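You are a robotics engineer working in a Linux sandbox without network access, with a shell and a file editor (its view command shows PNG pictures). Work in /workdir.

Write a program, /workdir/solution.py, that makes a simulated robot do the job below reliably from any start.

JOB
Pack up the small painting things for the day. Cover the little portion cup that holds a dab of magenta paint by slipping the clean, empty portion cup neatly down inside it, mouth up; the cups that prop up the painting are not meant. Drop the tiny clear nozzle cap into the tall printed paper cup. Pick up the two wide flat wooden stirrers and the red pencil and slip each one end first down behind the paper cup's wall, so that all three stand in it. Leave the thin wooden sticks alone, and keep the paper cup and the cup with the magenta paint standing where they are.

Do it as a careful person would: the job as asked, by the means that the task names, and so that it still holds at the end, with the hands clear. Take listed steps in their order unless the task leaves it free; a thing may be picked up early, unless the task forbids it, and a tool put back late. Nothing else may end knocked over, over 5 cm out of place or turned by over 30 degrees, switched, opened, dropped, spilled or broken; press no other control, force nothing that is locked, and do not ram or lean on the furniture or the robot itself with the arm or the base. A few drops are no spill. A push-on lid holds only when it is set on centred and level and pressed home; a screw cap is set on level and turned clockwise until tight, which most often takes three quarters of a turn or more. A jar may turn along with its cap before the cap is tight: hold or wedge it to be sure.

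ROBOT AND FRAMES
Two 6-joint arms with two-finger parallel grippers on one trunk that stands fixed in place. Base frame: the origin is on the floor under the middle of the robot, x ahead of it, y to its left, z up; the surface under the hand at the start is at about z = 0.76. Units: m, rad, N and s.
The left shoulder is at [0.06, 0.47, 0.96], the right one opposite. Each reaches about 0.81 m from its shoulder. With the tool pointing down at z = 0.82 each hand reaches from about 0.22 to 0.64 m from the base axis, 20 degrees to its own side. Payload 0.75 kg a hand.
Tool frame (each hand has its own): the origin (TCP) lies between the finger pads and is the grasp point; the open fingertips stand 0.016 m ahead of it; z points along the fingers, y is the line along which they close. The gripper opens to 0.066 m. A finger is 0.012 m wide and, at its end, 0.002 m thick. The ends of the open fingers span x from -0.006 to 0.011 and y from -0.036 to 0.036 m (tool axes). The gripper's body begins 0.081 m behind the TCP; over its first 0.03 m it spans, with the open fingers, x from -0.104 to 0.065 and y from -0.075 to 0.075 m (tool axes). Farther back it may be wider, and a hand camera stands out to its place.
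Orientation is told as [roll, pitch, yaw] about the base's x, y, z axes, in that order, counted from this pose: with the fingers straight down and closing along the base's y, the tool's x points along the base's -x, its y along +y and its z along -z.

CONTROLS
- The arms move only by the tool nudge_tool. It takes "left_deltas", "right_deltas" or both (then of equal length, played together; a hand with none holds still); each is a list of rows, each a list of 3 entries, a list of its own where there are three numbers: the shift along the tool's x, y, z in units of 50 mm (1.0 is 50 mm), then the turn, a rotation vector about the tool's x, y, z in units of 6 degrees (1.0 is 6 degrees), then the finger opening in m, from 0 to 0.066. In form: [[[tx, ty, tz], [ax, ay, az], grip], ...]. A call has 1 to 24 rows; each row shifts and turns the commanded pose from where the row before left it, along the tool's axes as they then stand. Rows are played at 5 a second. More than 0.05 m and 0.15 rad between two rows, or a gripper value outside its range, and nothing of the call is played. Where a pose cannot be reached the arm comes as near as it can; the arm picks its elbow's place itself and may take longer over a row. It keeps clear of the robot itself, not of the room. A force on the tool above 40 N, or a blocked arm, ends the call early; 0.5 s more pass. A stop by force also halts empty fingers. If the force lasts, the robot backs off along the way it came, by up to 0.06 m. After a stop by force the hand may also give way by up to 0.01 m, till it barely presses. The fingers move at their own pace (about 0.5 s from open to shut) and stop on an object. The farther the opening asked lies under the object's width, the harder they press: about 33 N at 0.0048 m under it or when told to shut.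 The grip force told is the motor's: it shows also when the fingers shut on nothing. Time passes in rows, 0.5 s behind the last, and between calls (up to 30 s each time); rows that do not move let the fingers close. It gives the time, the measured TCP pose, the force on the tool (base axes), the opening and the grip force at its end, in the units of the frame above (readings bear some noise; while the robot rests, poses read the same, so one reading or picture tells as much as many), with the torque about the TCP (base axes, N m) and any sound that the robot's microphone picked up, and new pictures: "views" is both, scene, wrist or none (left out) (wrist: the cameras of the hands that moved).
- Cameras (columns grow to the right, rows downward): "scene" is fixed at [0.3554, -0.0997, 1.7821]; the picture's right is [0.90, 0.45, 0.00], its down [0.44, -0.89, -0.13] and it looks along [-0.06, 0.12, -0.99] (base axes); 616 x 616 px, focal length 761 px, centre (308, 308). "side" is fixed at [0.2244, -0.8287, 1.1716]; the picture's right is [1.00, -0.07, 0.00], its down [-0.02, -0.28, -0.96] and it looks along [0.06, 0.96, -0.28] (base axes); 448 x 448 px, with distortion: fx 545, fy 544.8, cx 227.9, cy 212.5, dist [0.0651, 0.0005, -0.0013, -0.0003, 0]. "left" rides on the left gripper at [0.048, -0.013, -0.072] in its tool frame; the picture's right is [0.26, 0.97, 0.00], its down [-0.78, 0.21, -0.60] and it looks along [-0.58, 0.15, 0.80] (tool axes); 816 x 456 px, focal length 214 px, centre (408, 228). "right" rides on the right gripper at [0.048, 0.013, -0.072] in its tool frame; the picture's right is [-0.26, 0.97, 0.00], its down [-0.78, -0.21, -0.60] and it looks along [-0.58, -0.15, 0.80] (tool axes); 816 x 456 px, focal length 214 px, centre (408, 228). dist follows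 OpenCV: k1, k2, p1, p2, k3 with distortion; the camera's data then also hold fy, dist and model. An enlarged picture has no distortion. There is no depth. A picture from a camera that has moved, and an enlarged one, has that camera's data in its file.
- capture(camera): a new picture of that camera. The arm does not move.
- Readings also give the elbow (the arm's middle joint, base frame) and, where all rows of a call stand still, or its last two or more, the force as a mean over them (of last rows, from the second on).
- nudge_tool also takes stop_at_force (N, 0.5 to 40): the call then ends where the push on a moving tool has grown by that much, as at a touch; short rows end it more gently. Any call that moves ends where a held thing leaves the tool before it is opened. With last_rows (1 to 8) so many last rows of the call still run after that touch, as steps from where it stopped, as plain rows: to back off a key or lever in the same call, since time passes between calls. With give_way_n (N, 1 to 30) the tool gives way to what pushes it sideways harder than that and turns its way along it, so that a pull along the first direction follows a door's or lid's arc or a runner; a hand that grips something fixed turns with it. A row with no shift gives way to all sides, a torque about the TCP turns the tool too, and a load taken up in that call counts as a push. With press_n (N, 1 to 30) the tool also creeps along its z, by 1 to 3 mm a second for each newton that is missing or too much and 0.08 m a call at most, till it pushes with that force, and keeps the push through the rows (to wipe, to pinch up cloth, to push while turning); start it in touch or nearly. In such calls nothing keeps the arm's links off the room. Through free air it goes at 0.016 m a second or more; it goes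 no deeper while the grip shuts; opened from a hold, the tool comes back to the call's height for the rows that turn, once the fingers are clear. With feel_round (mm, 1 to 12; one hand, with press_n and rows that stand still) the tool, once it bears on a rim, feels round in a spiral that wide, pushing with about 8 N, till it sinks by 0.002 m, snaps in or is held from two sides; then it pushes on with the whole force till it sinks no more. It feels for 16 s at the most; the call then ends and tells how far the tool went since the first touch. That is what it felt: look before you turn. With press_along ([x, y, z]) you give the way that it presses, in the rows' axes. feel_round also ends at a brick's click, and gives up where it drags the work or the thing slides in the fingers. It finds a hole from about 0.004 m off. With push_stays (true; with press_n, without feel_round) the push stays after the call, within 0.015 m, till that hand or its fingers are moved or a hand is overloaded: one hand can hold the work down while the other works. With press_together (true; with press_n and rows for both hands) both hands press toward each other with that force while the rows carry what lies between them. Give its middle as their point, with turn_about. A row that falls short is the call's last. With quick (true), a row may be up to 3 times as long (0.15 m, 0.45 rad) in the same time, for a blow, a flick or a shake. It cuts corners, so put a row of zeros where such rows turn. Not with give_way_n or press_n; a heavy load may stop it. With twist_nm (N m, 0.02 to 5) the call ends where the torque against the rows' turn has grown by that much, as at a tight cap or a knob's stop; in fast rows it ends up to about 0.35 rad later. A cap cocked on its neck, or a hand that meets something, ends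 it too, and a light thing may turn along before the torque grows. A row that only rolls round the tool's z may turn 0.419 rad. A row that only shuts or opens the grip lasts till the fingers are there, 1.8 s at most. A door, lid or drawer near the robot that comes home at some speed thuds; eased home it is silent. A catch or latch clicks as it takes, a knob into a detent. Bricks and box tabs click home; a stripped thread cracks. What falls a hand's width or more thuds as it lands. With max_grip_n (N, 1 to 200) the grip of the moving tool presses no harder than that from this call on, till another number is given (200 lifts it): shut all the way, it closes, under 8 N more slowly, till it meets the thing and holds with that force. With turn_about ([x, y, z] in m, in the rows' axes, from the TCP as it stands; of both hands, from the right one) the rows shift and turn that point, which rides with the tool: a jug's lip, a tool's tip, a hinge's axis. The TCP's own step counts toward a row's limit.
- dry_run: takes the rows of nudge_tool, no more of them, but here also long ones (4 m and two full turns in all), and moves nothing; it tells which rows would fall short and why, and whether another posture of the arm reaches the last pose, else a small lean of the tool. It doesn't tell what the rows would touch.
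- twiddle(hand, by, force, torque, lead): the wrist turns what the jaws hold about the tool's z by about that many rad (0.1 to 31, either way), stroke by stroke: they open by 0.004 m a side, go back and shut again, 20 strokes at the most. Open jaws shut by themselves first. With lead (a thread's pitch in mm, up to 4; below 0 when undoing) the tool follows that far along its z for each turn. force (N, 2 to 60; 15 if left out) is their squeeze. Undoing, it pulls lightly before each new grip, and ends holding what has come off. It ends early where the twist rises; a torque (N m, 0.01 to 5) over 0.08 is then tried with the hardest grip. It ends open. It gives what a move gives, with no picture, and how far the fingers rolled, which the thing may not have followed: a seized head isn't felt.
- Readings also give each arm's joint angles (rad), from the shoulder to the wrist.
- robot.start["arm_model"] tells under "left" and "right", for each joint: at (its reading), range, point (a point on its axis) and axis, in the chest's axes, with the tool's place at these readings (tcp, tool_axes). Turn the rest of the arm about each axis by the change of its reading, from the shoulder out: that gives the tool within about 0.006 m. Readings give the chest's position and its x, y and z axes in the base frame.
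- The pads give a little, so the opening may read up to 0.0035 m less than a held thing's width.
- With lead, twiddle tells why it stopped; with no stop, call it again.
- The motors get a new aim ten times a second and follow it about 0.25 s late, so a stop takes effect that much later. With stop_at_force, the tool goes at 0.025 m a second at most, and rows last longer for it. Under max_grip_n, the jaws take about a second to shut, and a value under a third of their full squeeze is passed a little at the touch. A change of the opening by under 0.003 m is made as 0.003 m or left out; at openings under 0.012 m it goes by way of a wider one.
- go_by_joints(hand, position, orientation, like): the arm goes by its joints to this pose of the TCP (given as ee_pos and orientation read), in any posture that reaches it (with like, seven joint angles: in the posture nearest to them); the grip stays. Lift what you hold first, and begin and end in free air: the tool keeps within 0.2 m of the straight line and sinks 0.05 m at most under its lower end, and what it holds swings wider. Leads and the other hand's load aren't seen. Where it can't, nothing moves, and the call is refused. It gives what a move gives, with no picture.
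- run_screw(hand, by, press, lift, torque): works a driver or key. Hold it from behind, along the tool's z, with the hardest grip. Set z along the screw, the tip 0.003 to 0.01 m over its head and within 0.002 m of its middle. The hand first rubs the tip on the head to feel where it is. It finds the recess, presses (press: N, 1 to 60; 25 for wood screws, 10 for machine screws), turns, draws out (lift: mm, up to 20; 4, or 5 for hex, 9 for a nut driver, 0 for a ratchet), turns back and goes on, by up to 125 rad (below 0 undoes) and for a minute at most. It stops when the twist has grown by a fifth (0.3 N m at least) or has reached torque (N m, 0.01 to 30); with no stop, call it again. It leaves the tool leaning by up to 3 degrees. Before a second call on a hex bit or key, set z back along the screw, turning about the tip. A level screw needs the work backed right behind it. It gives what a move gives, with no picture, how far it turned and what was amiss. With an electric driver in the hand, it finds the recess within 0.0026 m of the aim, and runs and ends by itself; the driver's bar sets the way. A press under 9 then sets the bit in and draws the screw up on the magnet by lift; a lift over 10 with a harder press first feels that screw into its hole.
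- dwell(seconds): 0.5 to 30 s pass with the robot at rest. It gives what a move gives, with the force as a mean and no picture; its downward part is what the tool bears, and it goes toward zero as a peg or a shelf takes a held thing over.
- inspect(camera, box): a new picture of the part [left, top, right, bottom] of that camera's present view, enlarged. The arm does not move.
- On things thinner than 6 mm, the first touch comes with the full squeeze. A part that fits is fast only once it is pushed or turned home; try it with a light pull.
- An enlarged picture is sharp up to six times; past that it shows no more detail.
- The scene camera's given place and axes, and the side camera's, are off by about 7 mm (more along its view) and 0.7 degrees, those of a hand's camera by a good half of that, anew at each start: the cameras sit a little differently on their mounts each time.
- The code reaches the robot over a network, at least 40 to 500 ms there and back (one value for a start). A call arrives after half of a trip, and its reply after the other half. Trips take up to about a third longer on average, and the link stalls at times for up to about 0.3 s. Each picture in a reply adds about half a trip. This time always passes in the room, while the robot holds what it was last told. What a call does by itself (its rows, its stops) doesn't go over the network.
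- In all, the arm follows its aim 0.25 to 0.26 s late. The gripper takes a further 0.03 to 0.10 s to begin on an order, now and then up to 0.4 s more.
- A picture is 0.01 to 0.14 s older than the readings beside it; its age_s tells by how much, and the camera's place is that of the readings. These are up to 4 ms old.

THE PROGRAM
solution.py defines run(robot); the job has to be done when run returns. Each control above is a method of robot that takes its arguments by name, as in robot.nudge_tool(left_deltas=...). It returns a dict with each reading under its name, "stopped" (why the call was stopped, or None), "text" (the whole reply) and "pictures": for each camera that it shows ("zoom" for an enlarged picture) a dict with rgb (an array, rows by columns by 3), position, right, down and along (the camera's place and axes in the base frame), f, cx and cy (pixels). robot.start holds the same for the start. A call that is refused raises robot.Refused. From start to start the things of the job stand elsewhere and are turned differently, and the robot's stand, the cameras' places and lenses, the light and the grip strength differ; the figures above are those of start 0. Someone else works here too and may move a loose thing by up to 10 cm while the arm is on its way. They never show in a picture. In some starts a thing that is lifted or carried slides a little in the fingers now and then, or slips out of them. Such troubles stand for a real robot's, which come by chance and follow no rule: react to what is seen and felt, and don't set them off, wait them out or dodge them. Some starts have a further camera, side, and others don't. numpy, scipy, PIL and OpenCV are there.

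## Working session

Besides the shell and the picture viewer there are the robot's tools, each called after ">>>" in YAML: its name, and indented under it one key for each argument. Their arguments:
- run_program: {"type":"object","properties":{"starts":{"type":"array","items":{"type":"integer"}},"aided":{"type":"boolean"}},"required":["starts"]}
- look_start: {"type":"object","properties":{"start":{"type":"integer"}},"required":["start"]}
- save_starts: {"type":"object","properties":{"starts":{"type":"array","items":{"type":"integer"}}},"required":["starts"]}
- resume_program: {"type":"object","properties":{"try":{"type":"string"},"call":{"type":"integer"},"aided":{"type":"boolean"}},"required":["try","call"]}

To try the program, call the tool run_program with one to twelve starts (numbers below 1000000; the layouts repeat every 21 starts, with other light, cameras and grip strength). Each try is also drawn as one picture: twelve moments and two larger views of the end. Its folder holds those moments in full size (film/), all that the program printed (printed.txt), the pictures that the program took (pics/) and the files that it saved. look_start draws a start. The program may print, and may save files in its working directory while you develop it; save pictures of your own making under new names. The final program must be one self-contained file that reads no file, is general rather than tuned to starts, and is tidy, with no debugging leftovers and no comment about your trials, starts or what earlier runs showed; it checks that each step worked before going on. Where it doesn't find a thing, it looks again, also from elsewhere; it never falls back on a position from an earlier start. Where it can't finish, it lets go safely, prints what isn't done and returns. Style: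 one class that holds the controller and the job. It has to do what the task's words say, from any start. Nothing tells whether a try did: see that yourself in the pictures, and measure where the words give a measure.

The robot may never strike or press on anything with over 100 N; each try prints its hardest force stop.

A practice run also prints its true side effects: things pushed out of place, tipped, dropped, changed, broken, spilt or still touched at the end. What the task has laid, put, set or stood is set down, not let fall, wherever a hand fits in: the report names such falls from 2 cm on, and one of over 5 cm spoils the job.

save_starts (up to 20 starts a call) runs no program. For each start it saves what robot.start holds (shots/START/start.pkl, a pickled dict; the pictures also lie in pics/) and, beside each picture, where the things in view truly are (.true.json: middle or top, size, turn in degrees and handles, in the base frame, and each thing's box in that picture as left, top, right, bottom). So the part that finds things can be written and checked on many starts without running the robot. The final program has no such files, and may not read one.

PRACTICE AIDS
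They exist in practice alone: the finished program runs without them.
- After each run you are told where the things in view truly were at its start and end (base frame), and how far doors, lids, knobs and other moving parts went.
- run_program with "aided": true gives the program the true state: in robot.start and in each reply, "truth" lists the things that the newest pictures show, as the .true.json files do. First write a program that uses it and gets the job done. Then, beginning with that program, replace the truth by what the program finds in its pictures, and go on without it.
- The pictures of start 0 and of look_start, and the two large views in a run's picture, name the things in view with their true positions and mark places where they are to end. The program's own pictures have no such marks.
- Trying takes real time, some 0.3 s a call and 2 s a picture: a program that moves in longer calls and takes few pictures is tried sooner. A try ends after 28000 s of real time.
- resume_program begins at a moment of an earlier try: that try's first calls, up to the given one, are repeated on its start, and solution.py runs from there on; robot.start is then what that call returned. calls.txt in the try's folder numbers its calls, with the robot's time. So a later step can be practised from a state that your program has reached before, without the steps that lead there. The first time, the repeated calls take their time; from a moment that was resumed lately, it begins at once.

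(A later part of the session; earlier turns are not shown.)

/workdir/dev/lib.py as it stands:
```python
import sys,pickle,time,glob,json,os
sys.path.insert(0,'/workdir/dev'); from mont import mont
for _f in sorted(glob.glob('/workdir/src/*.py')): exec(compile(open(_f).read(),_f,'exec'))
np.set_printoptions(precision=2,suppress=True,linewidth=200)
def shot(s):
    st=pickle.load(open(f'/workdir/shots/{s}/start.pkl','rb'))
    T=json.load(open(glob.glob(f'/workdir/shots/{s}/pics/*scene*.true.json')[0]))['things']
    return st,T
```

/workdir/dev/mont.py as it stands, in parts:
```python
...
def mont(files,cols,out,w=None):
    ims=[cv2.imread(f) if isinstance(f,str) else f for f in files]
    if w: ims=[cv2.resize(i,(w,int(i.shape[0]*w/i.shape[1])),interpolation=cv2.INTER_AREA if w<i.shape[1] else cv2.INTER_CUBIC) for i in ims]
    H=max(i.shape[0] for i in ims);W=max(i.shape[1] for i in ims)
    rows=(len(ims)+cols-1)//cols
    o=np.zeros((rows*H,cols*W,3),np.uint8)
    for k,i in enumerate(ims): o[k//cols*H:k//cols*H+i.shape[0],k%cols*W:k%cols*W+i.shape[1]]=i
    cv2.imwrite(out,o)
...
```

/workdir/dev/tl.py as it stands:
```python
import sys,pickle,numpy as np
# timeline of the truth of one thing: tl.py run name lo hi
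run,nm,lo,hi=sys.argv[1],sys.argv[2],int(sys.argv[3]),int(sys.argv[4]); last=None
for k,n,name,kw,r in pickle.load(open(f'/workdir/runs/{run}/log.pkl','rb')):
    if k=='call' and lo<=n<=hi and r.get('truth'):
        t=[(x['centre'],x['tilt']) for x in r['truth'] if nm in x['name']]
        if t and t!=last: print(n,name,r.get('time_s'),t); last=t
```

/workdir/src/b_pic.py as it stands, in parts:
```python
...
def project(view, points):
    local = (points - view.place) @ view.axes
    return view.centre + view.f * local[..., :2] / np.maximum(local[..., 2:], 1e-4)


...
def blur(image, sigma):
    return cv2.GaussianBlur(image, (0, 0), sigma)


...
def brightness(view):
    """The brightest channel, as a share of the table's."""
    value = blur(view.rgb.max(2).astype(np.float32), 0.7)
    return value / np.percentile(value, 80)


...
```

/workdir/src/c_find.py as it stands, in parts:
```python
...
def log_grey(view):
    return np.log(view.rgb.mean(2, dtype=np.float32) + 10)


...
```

View /workdir/dev/v.png

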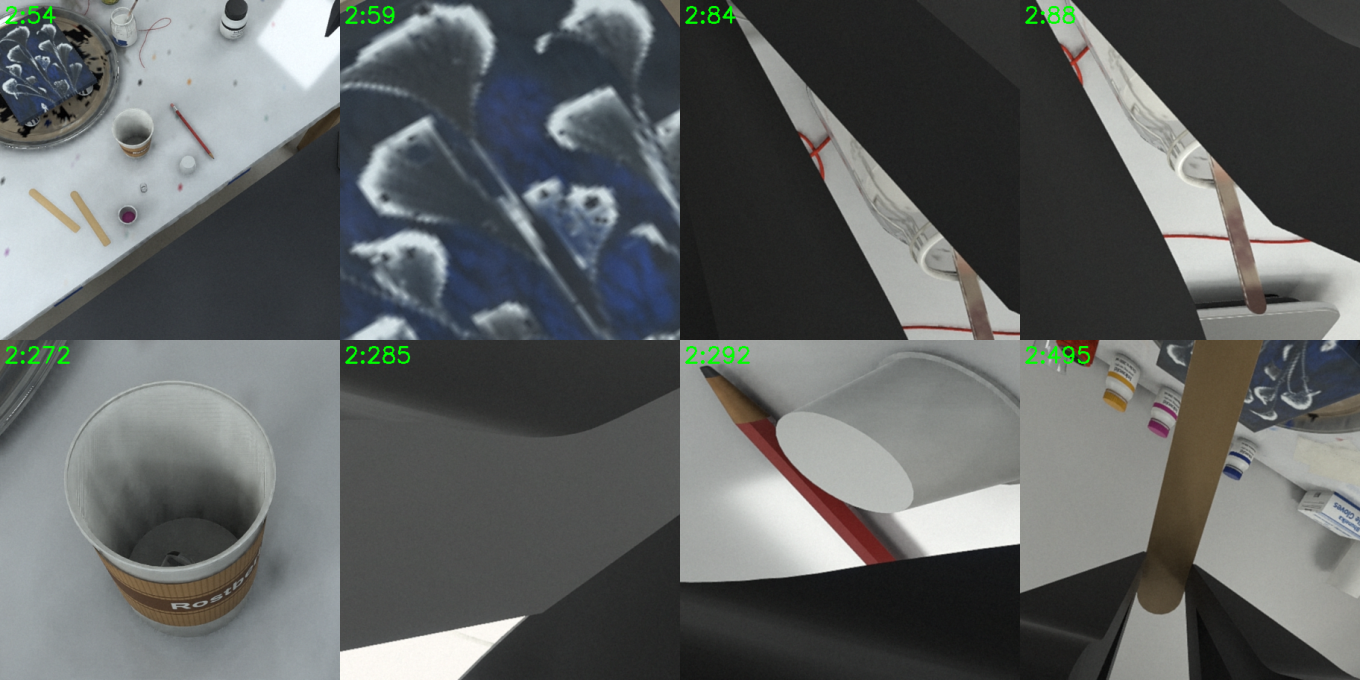

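```bash
cd /workdir; for s in 0 3 4; do echo == $s; grep -e '] way' -e MISHAP -e FUMBLE -e 'find_again clean' -e '] aim' -e 'plan.*\].*\]' -e 'taken' runs/016_start$s/out.txt | cut -c1-190 | head -26; python dev/tl.py 016_start$s clean 60 200 | cut -c1-120 | tail -12; done
```

```text
== 0
[34] plan -0.018 left [-0.03 -0.17 -0.98] [-0.03 -0.17 -0.98]
[38] find_again clean cup 0.992 [[1.17 0.9  0.  ] [1.17 0.9  0.  ]]
[40] find_again clean cup 0.98 [[ 0.71 -0.08  0.  ] [ 0.71 -0.08  0.  ]]
[43] taken left [399.65  30.47 800.12] w 39.6 F [-7.7  8.9  2.6] 2.9
[45] FUMBLE A
[48] MISHAP fumbled
[79] plan -0.093 left [ 0.22 -0.26 -0.94] [ 0.32 -0.12 -0.94]
[83] find_again clean cup 0.973 [[0.04 0.11 0.  ] [0.04 0.11 0.  ]]
[86] find_again clean cup 0.91 [[-0.27  0.39  0.  ] [-0.27  0.39  0.  ]]
[88] taken left [391.96  -8.63 797.36] w 38.0 F [-1.7  3.2  4.5] 6.6
[94] aim 0.444 0.56 [[-1.59 -0.04  0.79] [-0.78 -0.05  0.51]] [ 0.62 -0.25  0.28] [ 22.68 -10.19  11.45]
[100] aim 0.464 0.281 [[ 0.22 -0.01 -0.21] [ 0.12 -0.04 -0.18]] [-1.04  0.56 -0.28] [-0.02 -0.34  6.87]
[100] FUMBLE C
[102] MISHAP fumbled
[131] plan -18.0 left [ 0.38  0.91 -0.18] [-0.  0. -1.]
[131] MISHAP no hand can get at the clean cup
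[155] plan -0.489 left [-0.55  0.12 -0.83] [ 0.7   0.09 -0.71]
[158] find_again clean cup 0.034 [[-0.15  1.48 -0.01] [-0.5   0.02 -0.02]]
[158] MISHAP the clean cup is not where it was
[186] plan -18.0 left [ 0.37  0.91 -0.18] [-0.  0. -1.]
[186] MISHAP no hand can get at the clean cup
[202] taken right [336.84 -39.75 780.77] w 14.4 F [-0.7 -1.9  5.8] 7.1
[234] taken left [349.59 158.49 775.88] w 17.2 F [-2.9  3.6  4.2] 15.3
[238] way -0.251 [140.   7.] [-11.49   9.64  11.  ] [-0.18 -0.98  0.06]
[239] MISHAP the left arm stopped: stopped in row 13 (left hand): the held thing left the tool; the commanded pose is now the measured one
[271] taken left [434.24  86.58 776.48] w 17.2 F [ 6.9 -4.6  7.6] 15.4
90 nudge_tool 238.3 [([0.387, -0.014, 0.824], 0), ([0.289, 0.059, 0.777], 0)]
91 nudge_tool 243.2 [([0.337, 0.035, 1.142], 33), ([0.289, 0.059, 0.777], 0)]
92 nudge_tool 247.8 [([0.312, 0.049, 0.825], 1), ([0.289, 0.059, 0.777], 0)]
93 inspect None [([0.311, 0.049, 0.825], 1), ([0.289, 0.059, 0.777], 0)]
94 inspect None [([0.311, 0.049, 0.824], 1), ([0.289, 0.059, 0.777], 0)]
95 nudge_tool 252.6 [([0.287, 0.058, 0.818], 1), ([0.289, 0.059, 0.777], 0)]
96 nudge_tool 253.8 [([0.289, 0.06, 0.818], 1), ([0.289, 0.059, 0.777], 0)]
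97 nudge_tool 255.0 [([0.291, 0.059, 0.819], 1), ([0.289, 0.059, 0.777], 0)]
98 nudge_tool 256.2 [([0.288, 0.059, 0.819], 1), ([0.289, 0.059, 0.777], 0)]
99 nudge_tool 257.4 [([0.289, 0.059, 0.82], 1), ([0.289, 0.059, 0.777], 0)]
101 nudge_tool 260.6 [([0.28, 0.055, 0.829], 2), ([0.289, 0.059, 0.777], 0)]
102 nudge_tool 261.9 [([0.277, 0.06, 0.812], 0), ([0.289, 0.059, 0.777], 0)]
== 3
[36] plan -0.048 left [ 0.2  -0.17 -0.97] [ 0.2  -0.17 -0.97]
[40] find_again clean cup 0.986 [[-1.06  0.68  0.  ] [-1.06  0.68  0.  ]]
[43] find_again clean cup 0.982 [[-0.13 -0.17  0.  ] [-0.13 -0.17  0.  ]]
[45] taken left [499.41  51.11 796.86] w 40.2 F [-5.6  4.2  4.6] 3.2
[47] FUMBLE A
[47] MISHAP the left arm cannot reach
[57] plan -0.05 left [ 0.2  -0.17 -0.97] [ 0.2  -0.17 -0.97]
[61] find_again clean cup 0.987 [[-0.83  0.22  0.  ] [-0.83  0.22  0.  ]]
[64] find_again clean cup 0.977 [[-1.07  0.46  0.  ] [-1.07  0.46  0.  ]]
[68] taken left [500.85  49.87 801.21] w 41.0 F [-8.4  9.2  2.8] 5.3
[73] aim 0.423 0.465 [[-1.16 -0.02  0.15] [-0.44 -0.03 -0.04]] [ 0.67 -0.46  0.73] [ 17.58 -14.57  11.63]
[75] aim 0.442 0.318 [[ 0.15 -0.02 -0.17] [ 0.07 -0.04 -0.15]] [-1.24  1.02 -0.13] [ 1.74 -0.48  4.03]
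[75] FUMBLE C
[77] MISHAP fumbled
[89] plan -18.0 left [ 0.11  0.98 -0.18] [-0.  0. -1.]
[89] MISHAP no hand can get at the clean cup
[100] plan -0.858 right [ 0.63  0.11 -0.77] [-0.32  0.56 -0.77]
[104] find_again clean cup 0.057 [[-2.86 -1.91  0.06] [-2.86 -1.45  0.06]]
[104] MISHAP the clean cup is not where it was
[116] plan -18.0 left [ 0.12  0.98 -0.18] [-0.  0. -1.]
[116] MISHAP no hand can get at the clean cup
[132] taken right [369.15 -12.23 778.7 ] w 14.0 F [-2.2 -4.6  4.8] 7.5
[165] taken left [453.14 208.71 778.79] w 17.2 F [-9.5  7.5  4.4] 15.7
[169] way -0.705 [-40.   7.] [11.49 -9.64 11.  ] [ 0.86 -0.39 -0.32]
[207] taken left [378.26 137.84 778.22] w 17.2 F [-0.6  0.5  7.5] 16.0
[211] way -0.912 [-180.    7.] [-15.   0.  11.] [ 0.96 -0.25 -0.09]
60 capture None [([0.501, 0.05, 0.777], 0), ([0.428, 0.055, 0.777], 0)]
68 nudge_tool 138.0 [([0.501, 0.049, 0.777], 0), ([0.428, 0.055, 0.777], 0)]
70 nudge_tool 140.3 [([0.501, 0.05, 0.826], 0), ([0.428, 0.055, 0.777], 0)]
71 nudge_tool 142.8 [([0.446, 0.04, 0.824], 1), ([0.428, 0.055, 0.777], 0)]
73 inspect None [([0.446, 0.041, 0.823], 1), ([0.428, 0.055, 0.777], 0)]
74 nudge_tool 146.5 [([0.43, 0.054, 0.817], 1), ([0.428, 0.055, 0.777], 0)]
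76 nudge_tool 149.0 [([0.423, 0.056, 0.824], 1), ([0.428, 0.055, 0.777], 0)]
77 nudge_tool 150.8 [([0.43, 0.057, 0.805], 37), ([0.427, 0.057, 0.777], 0)]
== 4
[38] plan -0.007 left [ 0.07 -0.06 -1.  ] [ 0.07 -0.06 -1.  ]
[42] find_again clean cup 0.991 [[-0.98 -0.01  0.  ] [-0.98 -0.01  0.  ]]
[44] find_again clean cup 0.987 [[-0.21  0.3   0.  ] [-0.21  0.3   0.  ]]
[46] taken left [427.64  31.45 795.45] w 37.7 F [-5.9  6.1  3.4] 3.8
[48] FUMBLE A
[48] MISHAP the left arm cannot reach
[58] plan -0.005 left [ 0.07 -0.06 -1.  ] [ 0.07 -0.06 -1.  ]
[62] find_again clean cup 0.99 [[-1.07  0.09  0.  ] [-1.07  0.09  0.  ]]
[64] find_again clean cup 0.985 [[0.04 0.4  0.  ] [0.04 0.4  0.  ]]
[66] taken left [428.65  32.16 798.03] w 38.7 F [-2.1  3.5  4.3] 3.1
[71] aim 0.462 0.528 [[-0.4  -0.08  0.05] [-0.3  -0.07  0.04]] [ 0.3  -0.25  0.3 ] [ 17.57 -13.4   12.35]
[73] aim 0.484 0.261 [[ 0.24  0.   -0.07] [ 0.05 -0.01 -0.06]] [-0.44  0.43 -0.19] [0.05 0.41 3.65]
[73] FUMBLE C
[75] MISHAP fumbled
[104] plan -18.0 left [ 0.34  0.92 -0.17] [-0.  0. -1.]
[104] MISHAP no hand can get at the clean cup
[136] plan -0.0 left [ 0.  0. -1.] [ 0.  0. -1.]
[140] find_again clean cup 0.24 [[1.2  9.42 0.  ] [1.2  9.42 0.  ]]
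[140] MISHAP the clean cup is not where it was
[169] plan -1.239 left [-0.36 -0.43 -0.83] [ 0.66 -0.24 -0.71]
[173] find_again clean cup 0.034 [[-1.94  1.59  0.03] [-1.97  1.62  0.03]]
[173] MISHAP the clean cup is not where it was
[194] taken right [ 342.49 -124.75  780.82] w 14.3 F [1.5 2.1 5.1] 7.0
[227] taken left [452.24 122.66 776.37] w 17.3 F [-9.1  7.3  4.7] 16.0
[231] way -0.551 [120.   7.] [-7.5  12.99 11.  ] [ 0.99 -0.02 -0.15]
[268] taken left [383.7  170.   776.28] w 17.3 F [-1.8  0.3  6.2] 15.6
60 nudge_tool 141.5 [([0.431, 0.033, 0.777], 0), ([0.35, 0.04, 0.777], 0)]
68 nudge_tool 153.9 [([0.43, 0.032, 0.825], 0), ([0.35, 0.04, 0.777], 0)]
69 nudge_tool 156.4 [([0.368, 0.026, 0.825], 0), ([0.35, 0.04, 0.777], 0)]
72 nudge_tool 160.7 [([0.35, 0.04, 0.816], 0), ([0.35, 0.04, 0.777], 0)]
74 nudge_tool 163.7 [([0.343, 0.043, 0.823], 1), ([0.35, 0.04, 0.777], 0)]
75 nudge_tool 164.8 [([0.344, 0.048, 0.812], 0), ([0.35, 0.039, 0.777], 0)]
```

```bash
cd /workdir; for s in 0 2 3 4; do echo == $s; grep -e '] way' -e '] held' -e '] in ' runs/016_start$s/out.txt | cut -c1-120 | tail -9; done; python dev/tl.py 016_start4 'wide' 490 515 | cut -c1-150;  python dev/tl.py 016_start0 'wide' 236 390 | cut -c1-150 | tail -22
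```

```text
== 0
[275] way -0.191 [160.  11.] [-9.4   3.42 11.  ] [ 1.   -0.09 -0.03]
[280] held 0.743 0.735 [[ 0.88 -0.4   0.38] [ 0.79 -0.71  0.8 ]]
[283] in left [380.22 -45.28 902.41] w 17.2 F [-3.3 17.5  6.5] 15.4
[316] way -0.756 [160.   7.] [-4.7   1.71 11.  ] [ 0.94 -0.34 -0.09]
[321] held 0.589 0.562 [[ 1.72 -0.43  0.06] [ 1.54 -0.78  0.87]]
[325] in left [395.55 -46.81 905.33] w 17.2 F [-4.5 10.6  6.4] 16.1
[363] way -0.632 [-120.   11.] [ -7.5  -12.99  11.  ] [-0.71  0.7   0.05]
[369] held 0.928 0.922 [[ 0.63 -0.25  0.94] [ 0.64 -0.06  0.21]]
[373] in right [ 415.9  -105.61  918.41] w 6.4 F [-12.7  -7.1   5.3] 16.3
== 2
[449] in left [409.8  -75.18 908.73] w 17.1 F [ 2.4 -1.8  4.7] 15.8
[491] way -0.162 [80. 11.] [ 0.87  4.92 11.  ] [ 0.97  0.04 -0.26]
[565] way -0.242 [120.   7.] [-7.5  12.99 11.  ] [-0.26 -0.96  0.09]
[570] held 0.663 0.563 [[ 0.44 -2.07 -0.28] [ 0.42 -4.67 -1.14]]
[573] in left [416.98 -16.68 909.77] w 17.1 F [-11.    9.3  10.3] 16.7
[613] way -0.14 [100.  11.] [-1.74  9.85 11.  ] [ 0.98 -0.12 -0.15]
[658] way -0.196 [160.  11.] [-9.4   3.42 11.  ] [ 0.94 -0.34 -0.02]
[663] held 0.965 0.884 [[-0.41  2.82 -0.06] [-0.01  1.91 -1.98]]
[666] in right [374.57 -40.88 921.81] w 6.7 F [ -2.8 -11.2   5.6] 25.5
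== 3
[178] in left [523.7  -75.6  905.81] w 17.2 F [ 1.6 -2.1  4.6] 15.5
[211] way -0.912 [-180.    7.] [-15.   0.  11.] [ 0.96 -0.25 -0.09]
[216] held 0.753 0.64 [[-5.35  0.07 -0.91] [-2.83  0.56  9.18]]
[216] way -0.617 [-180.    7.] [-15.   0.  11.] [ 0.96 -0.25 -0.16]
[222] held 0.727 0.634 [[-2.32 -2.12 -0.73] [-1.92 -4.64  0.6 ]]
[226] in left [471.04 -61.5  907.51] w 17.2 F [-5.6 13.2  6.7] 16.0
[259] way -0.909 [40. 15.] [ 7.66  6.43 11.  ] [ 0.03  0.92 -0.38]
[264] held 0.937 0.905 [[ 0.17  0.49 -0.56] [ 0.42  0.74 -1.71]]
[267] in right [556.55 -40.68 927.12] w 6.6 F [5.2 2.6 4.8] 24.5
== 4
[360] way -0.934 [-80.  11.] [  2.6  -14.77  11.  ] [-0.1  -0.92 -0.38]
[401] way -0.911 [-80.  11.] [  2.6  -14.77  11.  ] [-0.1  -0.92 -0.39]
[445] way -0.944 [-80.  11.] [  2.6  -14.77  11.  ] [-0.1  -0.92 -0.39]
[490] way -0.82 [140.   7.] [-7.66  6.43 11.  ] [ 0.98 -0.18 -0.11]
[495] held 0.767 0.761 [[-1.01  0.14  0.41] [-0.98  0.27  0.53]]
[498] in left [415.57 -58.4  902.23] w 17.0 F [-6.2 15.6  6.6] 16.6
[663] way -0.82 [-120.   11.] [ -7.5  -12.99  11.  ] [-0.27  0.95  0.14]
[668] held 0.957 0.92 [[-0.15 -0.8  -0.31] [-0.15 -1.44  0.23]]
[671] in right [ 430.75 -129.07  921.5 ] w 6.7 F [-15.   -5.7   6.2] 25.1
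490 inspect None [([0.45, 0.169, 0.846], 0), ([0.429, -0.061, 0.838], 104)]
491 nudge_tool 1132.9 [([0.468, 0.032, 0.932], 50), ([0.429, -0.061, 0.838], 104)]
492 nudge_tool 1138.4 [([0.44, -0.066, 0.963], 95), ([0.429, -0.061, 0.838], 104)]
496 nudge_tool 1141.3 [([0.44, -0.067, 0.963], 95), ([0.429, -0.061, 0.838], 104)]
497 nudge_tool 1144.9 [([0.438, -0.067, 0.87], 95), ([0.429, -0.061, 0.838], 104)]
498 nudge_tool 1147.2 [([0.44, -0.067, 0.847], 95), ([0.429, -0.061, 0.838], 104)]
500 nudge_tool 1149.2 [([0.432, -0.061, 0.838], 104), ([0.429, -0.061, 0.838], 104)]
238 inspect None [([0.404, 0.161, 0.848], 0), ([0.332, 0.117, 0.761], 0)]
239 nudge_tool 630.9 [([0.381, 0.044, 0.761], 0), ([0.332, 0.117, 0.761], 0)]
273 nudge_tool 700.5 [([0.379, 0.045, 0.779], 1), ([0.332, 0.117, 0.761], 0)]
274 nudge_tool 703.1 [([0.379, 0.046, 0.847], 1), ([0.332, 0.117, 0.761], 0)]
275 inspect None [([0.379, 0.045, 0.847], 1), ([0.332, 0.117, 0.761], 0)]
276 nudge_tool 707.7 [([0.428, 0.061, 0.921], 59), ([0.332, 0.117, 0.761], 0)]
277 nudge_tool 711.3 [([0.403, -0.052, 0.958], 100), ([0.332, 0.117, 0.761], 0)]
281 nudge_tool 714.8 [([0.403, -0.052, 0.957], 100), ([0.332, 0.117, 0.761], 0)]
282 nudge_tool 718.2 [([0.403, -0.052, 0.868], 100), ([0.332, 0.117, 0.761], 0)]
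283 nudge_tool 720.6 [([0.402, -0.053, 0.843], 100), ([0.332, 0.117, 0.761], 0)]
285 nudge_tool 723.1 [([0.398, -0.052, 0.838], 104), ([0.332, 0.117, 0.761], 0)]
312 nudge_tool 790.0 [([0.398, -0.052, 0.838], 104), ([0.332, 0.118, 0.761], 0)]
314 nudge_tool 792.4 [([0.398, -0.052, 0.838], 104), ([0.331, 0.118, 0.778], 0)]
315 nudge_tool 795.0 [([0.398, -0.052, 0.838], 104), ([0.331, 0.119, 0.845], 1)]
317 nudge_tool 799.9 [([0.398, -0.052, 0.838], 104), ([0.432, 0.108, 0.923], 58)]
318 nudge_tool 803.7 [([0.398, -0.052, 0.838], 104), ([0.413, -0.055, 0.959], 97)]
321 inspect None [([0.398, -0.052, 0.838], 104), ([0.413, -0.055, 0.958], 97)]
322 nudge_tool 807.0 [([0.398, -0.052, 0.838], 104), ([0.414, -0.054, 0.96], 97)]
323 nudge_tool 810.4 [([0.398, -0.052, 0.838], 104), ([0.414, -0.054, 0.866], 96)]
324 nudge_tool 811.6 [([0.398, -0.052, 0.838], 104), ([0.414, -0.055, 0.87], 97)]
325 nudge_tool 814.1 [([0.398, -0.052, 0.838], 104), ([0.413, -0.057, 0.845], 97)]
327 nudge_tool 816.1 [([0.404, -0.053, 0.835], 112), ([0.405, -0.055, 0.835], 112)]
```

```bash
cd /workdir; cat > dev/t23.py <<'E'
exec(open('/workdir/dev/lib.py').read())
def surveys(run): return [(n,Record(**v),r['things']) for k,n,t,v,r in pickle.load(open(f'/workdir/runs/{run}/log.pkl','rb')) if k=='survey']
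if __name__=='__main__':
  ims=[]
  for run,k in [('016_start2',2),('016_start0',2),('016_start0',3),('016_start3',3),('016_start4',3),('015_start18',4),('015_start19',4),('014_start15',2)]:
    S=surveys(run); a,b=S[1][1],S[k][1]
    d=blur(log_grey(b)-log_grey(a),1.0); d=blur(abs(d-np.median(d)),2)
    print(run,S[k][0],np.percentile(d[brightness(b)>0.6],[50,90,99]).round(3).tolist(),d.max())
    c=project(b,np.array([0.40,0,0.76])).astype(int); sl=np.s_[max(c[1]-150,0):c[1]+150,max(c[0]-150,0):c[0]+150]
    ims+= [b.rgb[...,::-1][sl].copy(),cv2.cvtColor(np.uint8(np.clip(d*2500,0,255))[sl],cv2.COLOR_GRAY2BGR)]
  mont(ims,6,'/workdir/dev/v.png',240)
E
python dev/t23.py
```

```text
016_start2 60 [0.005, 0.01, 0.199] 0.9651502
016_start0 60 [0.003, 0.006, 0.163] 1.2670397
016_start0 114 [0.003, 0.01, 0.2] 1.2868893
016_start3 89 [0.002, 0.006, 0.216] 1.2085797
016_start4 87 [0.004, 0.007, 0.231] 1.3612444
015_start18 116 [0.003, 0.01, 0.262] 1.2219306
015_start19 110 [0.002, 0.009, 0.251] 1.2186352
014_start15 47 [0.004, 0.007, 0.19] 1.3465893
```

View /workdir/dev/v.png

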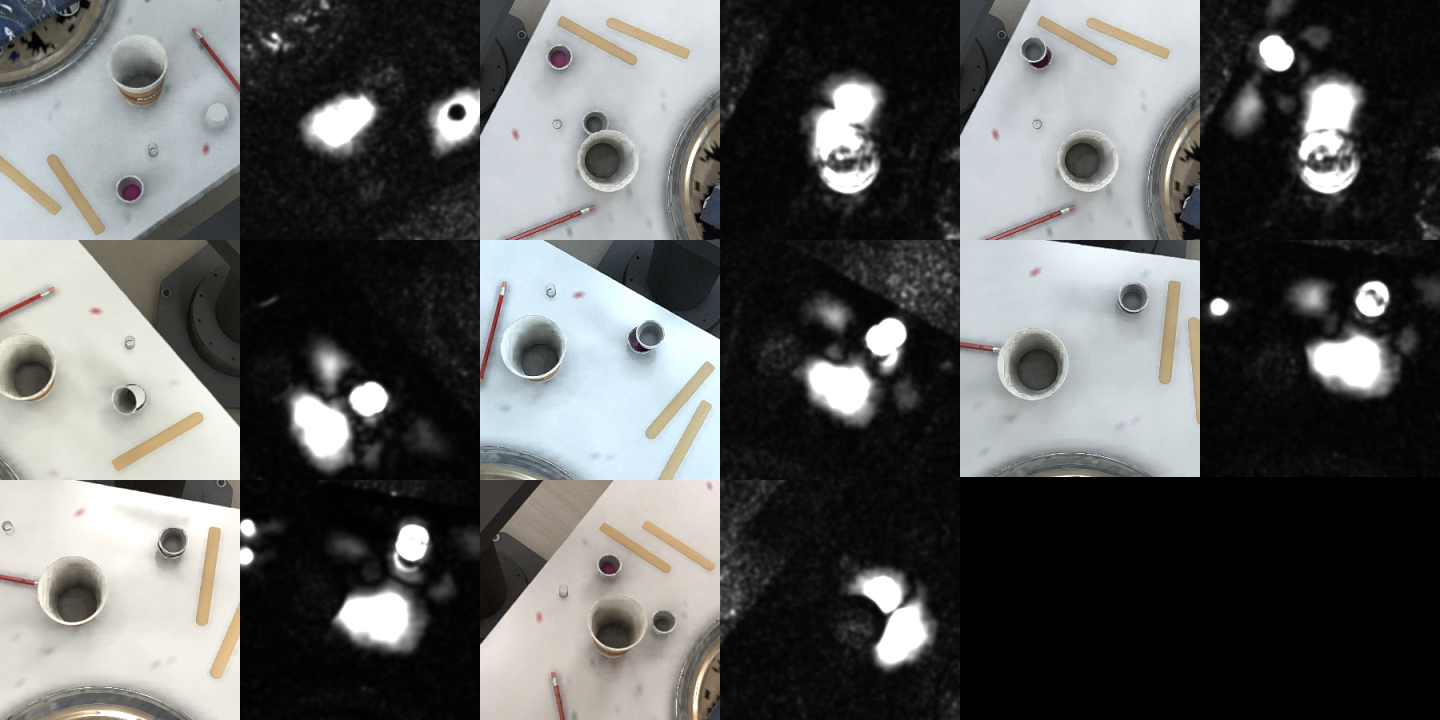

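```bash
cd /workdir; wc -l src/*.py dev/*.py; cat dev/build.sh; cat src/a_geom.py
```

```text
   232 src/a_geom.py
    81 src/b_pic.py
   326 src/c_find.py
   184 src/d_cal.py
   159 src/e_plan.py
   696 src/f_job.py
    42 dev/base.py
    10 dev/cups.py
    31 dev/e1.py
    29 dev/e2.py
    20 dev/e3.py
    17 dev/e4.py
     8 dev/ed.py
    25 dev/fumble.py
    55 dev/hooks.py
    12 dev/inhand.py
    57 dev/kin0.py
     8 dev/lib.py
    11 dev/mont.py
     9 dev/rep.py
    11 dev/settles.py
     9 dev/show.py
    10 dev/slips.py
     5 dev/summ.py
    43 dev/t1.py
    33 dev/t10.py
    16 dev/t11.py
    16 dev/t12.py
    20 dev/t13.py
    16 dev/t14.py
    13 dev/t15.py
    12 dev/t16.py
    34 dev/t17.py
     8 dev/t18.py
    25 dev/t19.py
    39 dev/t2.py
    20 dev/t20.py
    16 dev/t21.py
    12 dev/t22.py
    11 dev/t23.py
    26 dev/t3.py
    35 dev/t4.py
    43 dev/t5.py
     7 dev/t6.py
    15 dev/t7.py
    15 dev/t8.py
    19 dev/t9.py
     7 dev/tl.py
    11 dev/traces.py
   109 dev/vis0.py
    11 dev/zooms.py
  2679 total
#!/bin/bash
cd /workdir; cat src/*.py "$@" > solution.py; python3 -m py_compile solution.py && wc -l solution.py
"""Packs up the small painting things with a two-armed robot.

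The overhead camera finds the things. The hand cameras calibrate the arms against marks on the
table and measure each thing again from close by. Lengths are in m, angles in rad.
"""
from collections import Counter
from functools import partial
from itertools import product
from types import SimpleNamespace as Record

import cv2
import numpy as np
from scipy import ndimage
from scipy.optimize import least_squares
from scipy.spatial.transform import Rotation

# ---------------------------------------------------------------------------- the things

TABLE = 0.76
UP = np.array([0.0, 0.0, 1.0])
PORTION = Record(foot=0.0139, wall=0.0186, rim=0.0205, bead=0.0012, mouth=0.018, height=0.035, width=0.041, thick=0.041)
PAPER = Record(foot=0.031, rim=0.045, mouth=0.0415, height=0.112, floor=0.003)
CAP = Record(foot=0.008, wall=0.0078, rim=0.0078, bead=0.0002, height=0.029, width=0.016, thick=0.016)
STIRRER = Record(length=0.150, painted=0.150, width=0.018, thick=0.002)
PENCIL = Record(length=0.172, painted=0.135, width=0.0076, thick=0.0076)
PAINT_CUP, CLEAN_CUP, PAPER_CUP = "cup with the paint", "clean cup", "paper cup"
NOZZLE_CAP, WIDE_STIRRER, RED_PENCIL = "nozzle cap", "wide stirrer", "pencil"
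NESTED = 0.022                              # how much higher the inner portion cup stands
STICK_INSET = 0.018                         # a stick is held this far from its end
STICK_DROP = 0.008                          # and let go this far over the cup's floor
WORKPLACE, WORK_HALF = np.array([0.42, 0.0, TABLE]), 0.38    # the part of the table that is searched

# ---------------------------------------------------------------------------- the robot

DOWN = np.diag([-1.0, 1.0, -1.0])           # tool axes at zero roll, pitch and yaw
UPPER_ARM = np.array([0.05955, 0.0, 0.3])
FOREARM, HAND = 0.3, 0.2
TIP = np.array([0.0023, 0.0, 0.016])        # middle between the fingertips, tool frame
TIP_HALF_WIDTH = 0.006
OPEN = 0.066
STAND_FRONT, STAND_TOP = 0.19, 0.84         # the platform that carries the arms
# Postures that keep clear of the joints' ends, a stretched elbow and a straight wrist.
JOINTS_LOW = np.array([-2.9, -1.5, 0.55, -2.2, 0.4, -2.9])
JOINTS_HIGH = np.array([2.9, 1.15, 2.7, 2.2, 2.1, 2.9])
REVERSAL_SCATTER = np.array([0.0015, 0.005, 0.003, 0.002, 0.002, 0.003])
# How far an arm may be off: joint zeros, sag of three joints, shoulder, fingertips, camera axes.
ARM_DOUBT = np.repeat([0.025, 0.01, 0.0015, 0.0007, 0.005], [6, 3, 3, 3, 3])
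SCENE_DOUBT = np.repeat([0.006, 0.009], 3)


def rot(vector):
    return Rotation.from_rotvec(vector).as_matrix()


def unrot(matrix):
    return Rotation.from_matrix(matrix).as_rotvec()


def swing(yaw, pitch):
    """The rotations by pitch about y and then by yaw about z."""
    yaw, pitch = np.broadcast_arrays(yaw, pitch)
    a, b, c, d = np.cos(yaw), np.sin(yaw), np.cos(pitch), np.sin(pitch)
    return np.stack([a * c, -b, a * d, b * c, a, b * d, -d, 0 * d, c], -1).reshape(*yaw.shape, 3, 3)


def unit(vector):
    return vector / np.linalg.norm(vector, axis=-1, keepdims=True)


def turn_onto(a, b):
    """The least rotation that points a the way of b."""
    axis = np.cross(unit(a), unit(b))
    return rot(unit(axis + 1e-12) * np.arctan2(np.linalg.norm(axis), unit(a) @ unit(b)))


def heading(angle):
    """The level unit vectors at these angles about z."""
    return np.stack([np.cos(angle), np.sin(angle), np.zeros_like(angle)], -1)


def frame_along(way):
    """Axes whose z points this way and whose y is level."""
    return swing(np.arctan2(way[1], way[0]), np.arctan2(np.hypot(way[0], way[1]), way[2]))


def circle(centre, radius, count=24, axis=UP):
    return centre + radius * heading(np.linspace(0, 2 * np.pi, count, endpoint=False)) @ frame_along(axis).T


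def at_height(point, z):
    return np.array([point[0], point[1], z])


def level_gap(a, b):
    return float(np.hypot(*(a - b)[:2]))


def segment_distance(points, a, b):
    along = np.clip((points - a) @ (b - a) / ((b - a) @ (b - a)), 0, 1)
    return np.linalg.norm(points - a - along[..., None] * (b - a), axis=-1)


def standing(name, shape, foot):
    return Record(name=name, shape=shape, ends=foot + np.outer([0, shape.height], UP))


def axis_of(thing):
    return unit(thing.ends[1] - thing.ends[0])


def radii(shape):
    return (shape.width / 2,) * 2 if shape in (STIRRER, PENCIL) else (shape.foot, shape.rim)


def outline(thing, pad):
    """Points whose hull covers the thing."""
    way = axis_of(thing)
    return np.vstack([circle(end + sign * pad * way * (way[2] < 0.5), radius + pad, axis=way)
                      for end, radius, sign in zip(thing.ends, radii(thing.shape), (-1, 1))])


def is_flat(thing):
    return thing.shape in (STIRRER, PENCIL) and thing.ends[:, 2].max() < TABLE + 0.02


def stands_on_table(thing):
    return axis_of(thing)[2] > 0.9 and thing.ends[0, 2] < TABLE + 0.005


def is_stacked(thing):
    return bool(thing.ends[0, 2] > TABLE + PORTION.foot + 0.003)


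def is_nested(inner, outer):
    offset = inner.ends[1] - outer.ends[1] - UP * NESTED
    return abs(offset[2]) < 0.0035 and np.linalg.norm(offset) < 0.008 and axis_of(inner)[2] > 0.99


def tool_axes(yaw, lean):
    """Fingers down and closing along a level line; a positive lean points them to the tool's x."""
    return swing(yaw, lean) @ DOWN


def links(q):
    """The upper arm and the forearm as vectors, and the tool's axes, at these joint angles."""
    waist, shoulder, elbow, twist, wrist, roll = np.moveaxis(q, -1, 0)
    fore = swing(waist, shoulder + elbow)
    return swing(waist, shoulder) @ UPPER_ARM, fore[..., 2] * FOREARM, fore @ swing(twist, wrist) @ swing(roll, 0)


def forward(shoulder, q):
    upper, fore, axes = links(q)
    return shoulder + upper + fore + HAND * axes[..., 2], axes


def inverse(shoulder, place, axes):
    """Joint angles for tool poses, elbow up. Out of reach, the elbow comes out stretched."""
    wrist = place - HAND * axes[..., 2] - shoulder
    upper, kink = np.linalg.norm(UPPER_ARM), np.arctan2(UPPER_ARM[0], UPPER_ARM[2])
    cos = ((wrist ** 2).sum(-1) - upper ** 2 - FOREARM ** 2) / (2 * upper * FOREARM)
    bend = np.arccos(np.clip(cos, -1, 1))
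    waist = np.arctan2(wrist[..., 1], wrist[..., 0])
    pitch = (np.arctan2(np.hypot(wrist[..., 0], wrist[..., 1]), wrist[..., 2])
             - np.arctan2(FOREARM * np.sin(bend), upper + FOREARM * np.cos(bend)))
    m = swing(waist, pitch + bend).swapaxes(-1, -2) @ axes
    return np.stack([waist, pitch - kink, bend + kink,
                     np.arctan2(m[..., 1, 2], m[..., 0, 2]), np.arccos(np.clip(m[..., 2, 2], -1, 1)),
                     np.arctan2(m[..., 2, 1], -m[..., 2, 0])], -1)


def joint_margin(q):
    return np.minimum(q - JOINTS_LOW, JOINTS_HIGH - q).min(-1)


def levers(q):
    """The level lever arms by which gravity loads the shoulder, the elbow and the wrist."""
    upper, fore, axes = links(q)
    out = heading(q[..., 0])
    parts = [(link * out).sum(-1) for link in (upper, fore, axes[..., 2] * HAND / 2)]
    return np.stack([sum(parts), sum(parts[1:]), parts[2]], -1)


def friction_band(q):
    """By how much the command leads each joint while that turns backward, and while forward."""
    shoulder, elbow, wrist = levers(q)
    low = [-3.0, -84 * shoulder, -3 - 35 * elbow, -3.0, -4 - 37 * wrist, -4.0]
    high = [3.0, 10 - 31 * shoulder, 5 - 17 * elbow, 3.0, 4 - 37 * wrist, 4.0]
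    return np.array(low) / 1000, np.array(high) / 1000


def correction(q, goal, forward_last, weights):
    """Turns of those few joints that bring the tool nearest to its pose at the goal.

    A joint that has to turn back through its friction lands less exactly, so it may be left out.
    """
    place, axes = forward(np.zeros(3), np.vstack([q, q + 1e-4 * np.eye(6), goal]))
    shifts = np.hstack([place[1:] - place[0], unrot(axes[1:] @ axes[0].T)]) * weights
    slopes, wanted = shifts[:6].T / 1e-4, shifts[6]
    best = np.linalg.norm(wanted) ** 2, np.zeros(6)
    for chosen in list(product([False, True], repeat=6))[1:]:
        turns = np.linalg.lstsq(slopes * chosen, wanted, rcond=1e-3)[0] * chosen
        scatter = np.where((turns > 0) == forward_last, 0.0007, REVERSAL_SCATTER) * chosen
        miss = ((slopes @ turns - wanted) ** 2).sum() + ((slopes * scatter) ** 2).sum()
        best = min(best, (miss, turns), key=lambda option: option[0])
    return best[1]


def joint_bias(q, error):
    """True less read joint angles, for an arm with this error."""
    bias = np.zeros(np.shape(q)) + error[:6]
    bias[..., [1, 2, 4]] += levers(q) * error[6:9]
    return bias


def true_pose(arm, q, error):
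    """Where the tool truly is when the joints read q."""
    place, axes = forward(arm.shoulder + error[9:12], q + joint_bias(q, error))
    return place + axes @ error[12:15], axes


def joints_for(arm, place, axes):
    """What the joints read when the tool truly is at this pose."""
    q = inverse(arm.shoulder + arm.error[9:12], place - axes @ arm.error[12:15], axes)
    return q - joint_bias(q, arm.error)


def camera_pose(arm, q, error):
    place, axes = true_pose(arm, q, error)
    camera = axes @ rot(error[15:]) @ arm.camera_axes
    return place + axes @ TIP - camera @ arm.tip_in_camera, camera
```

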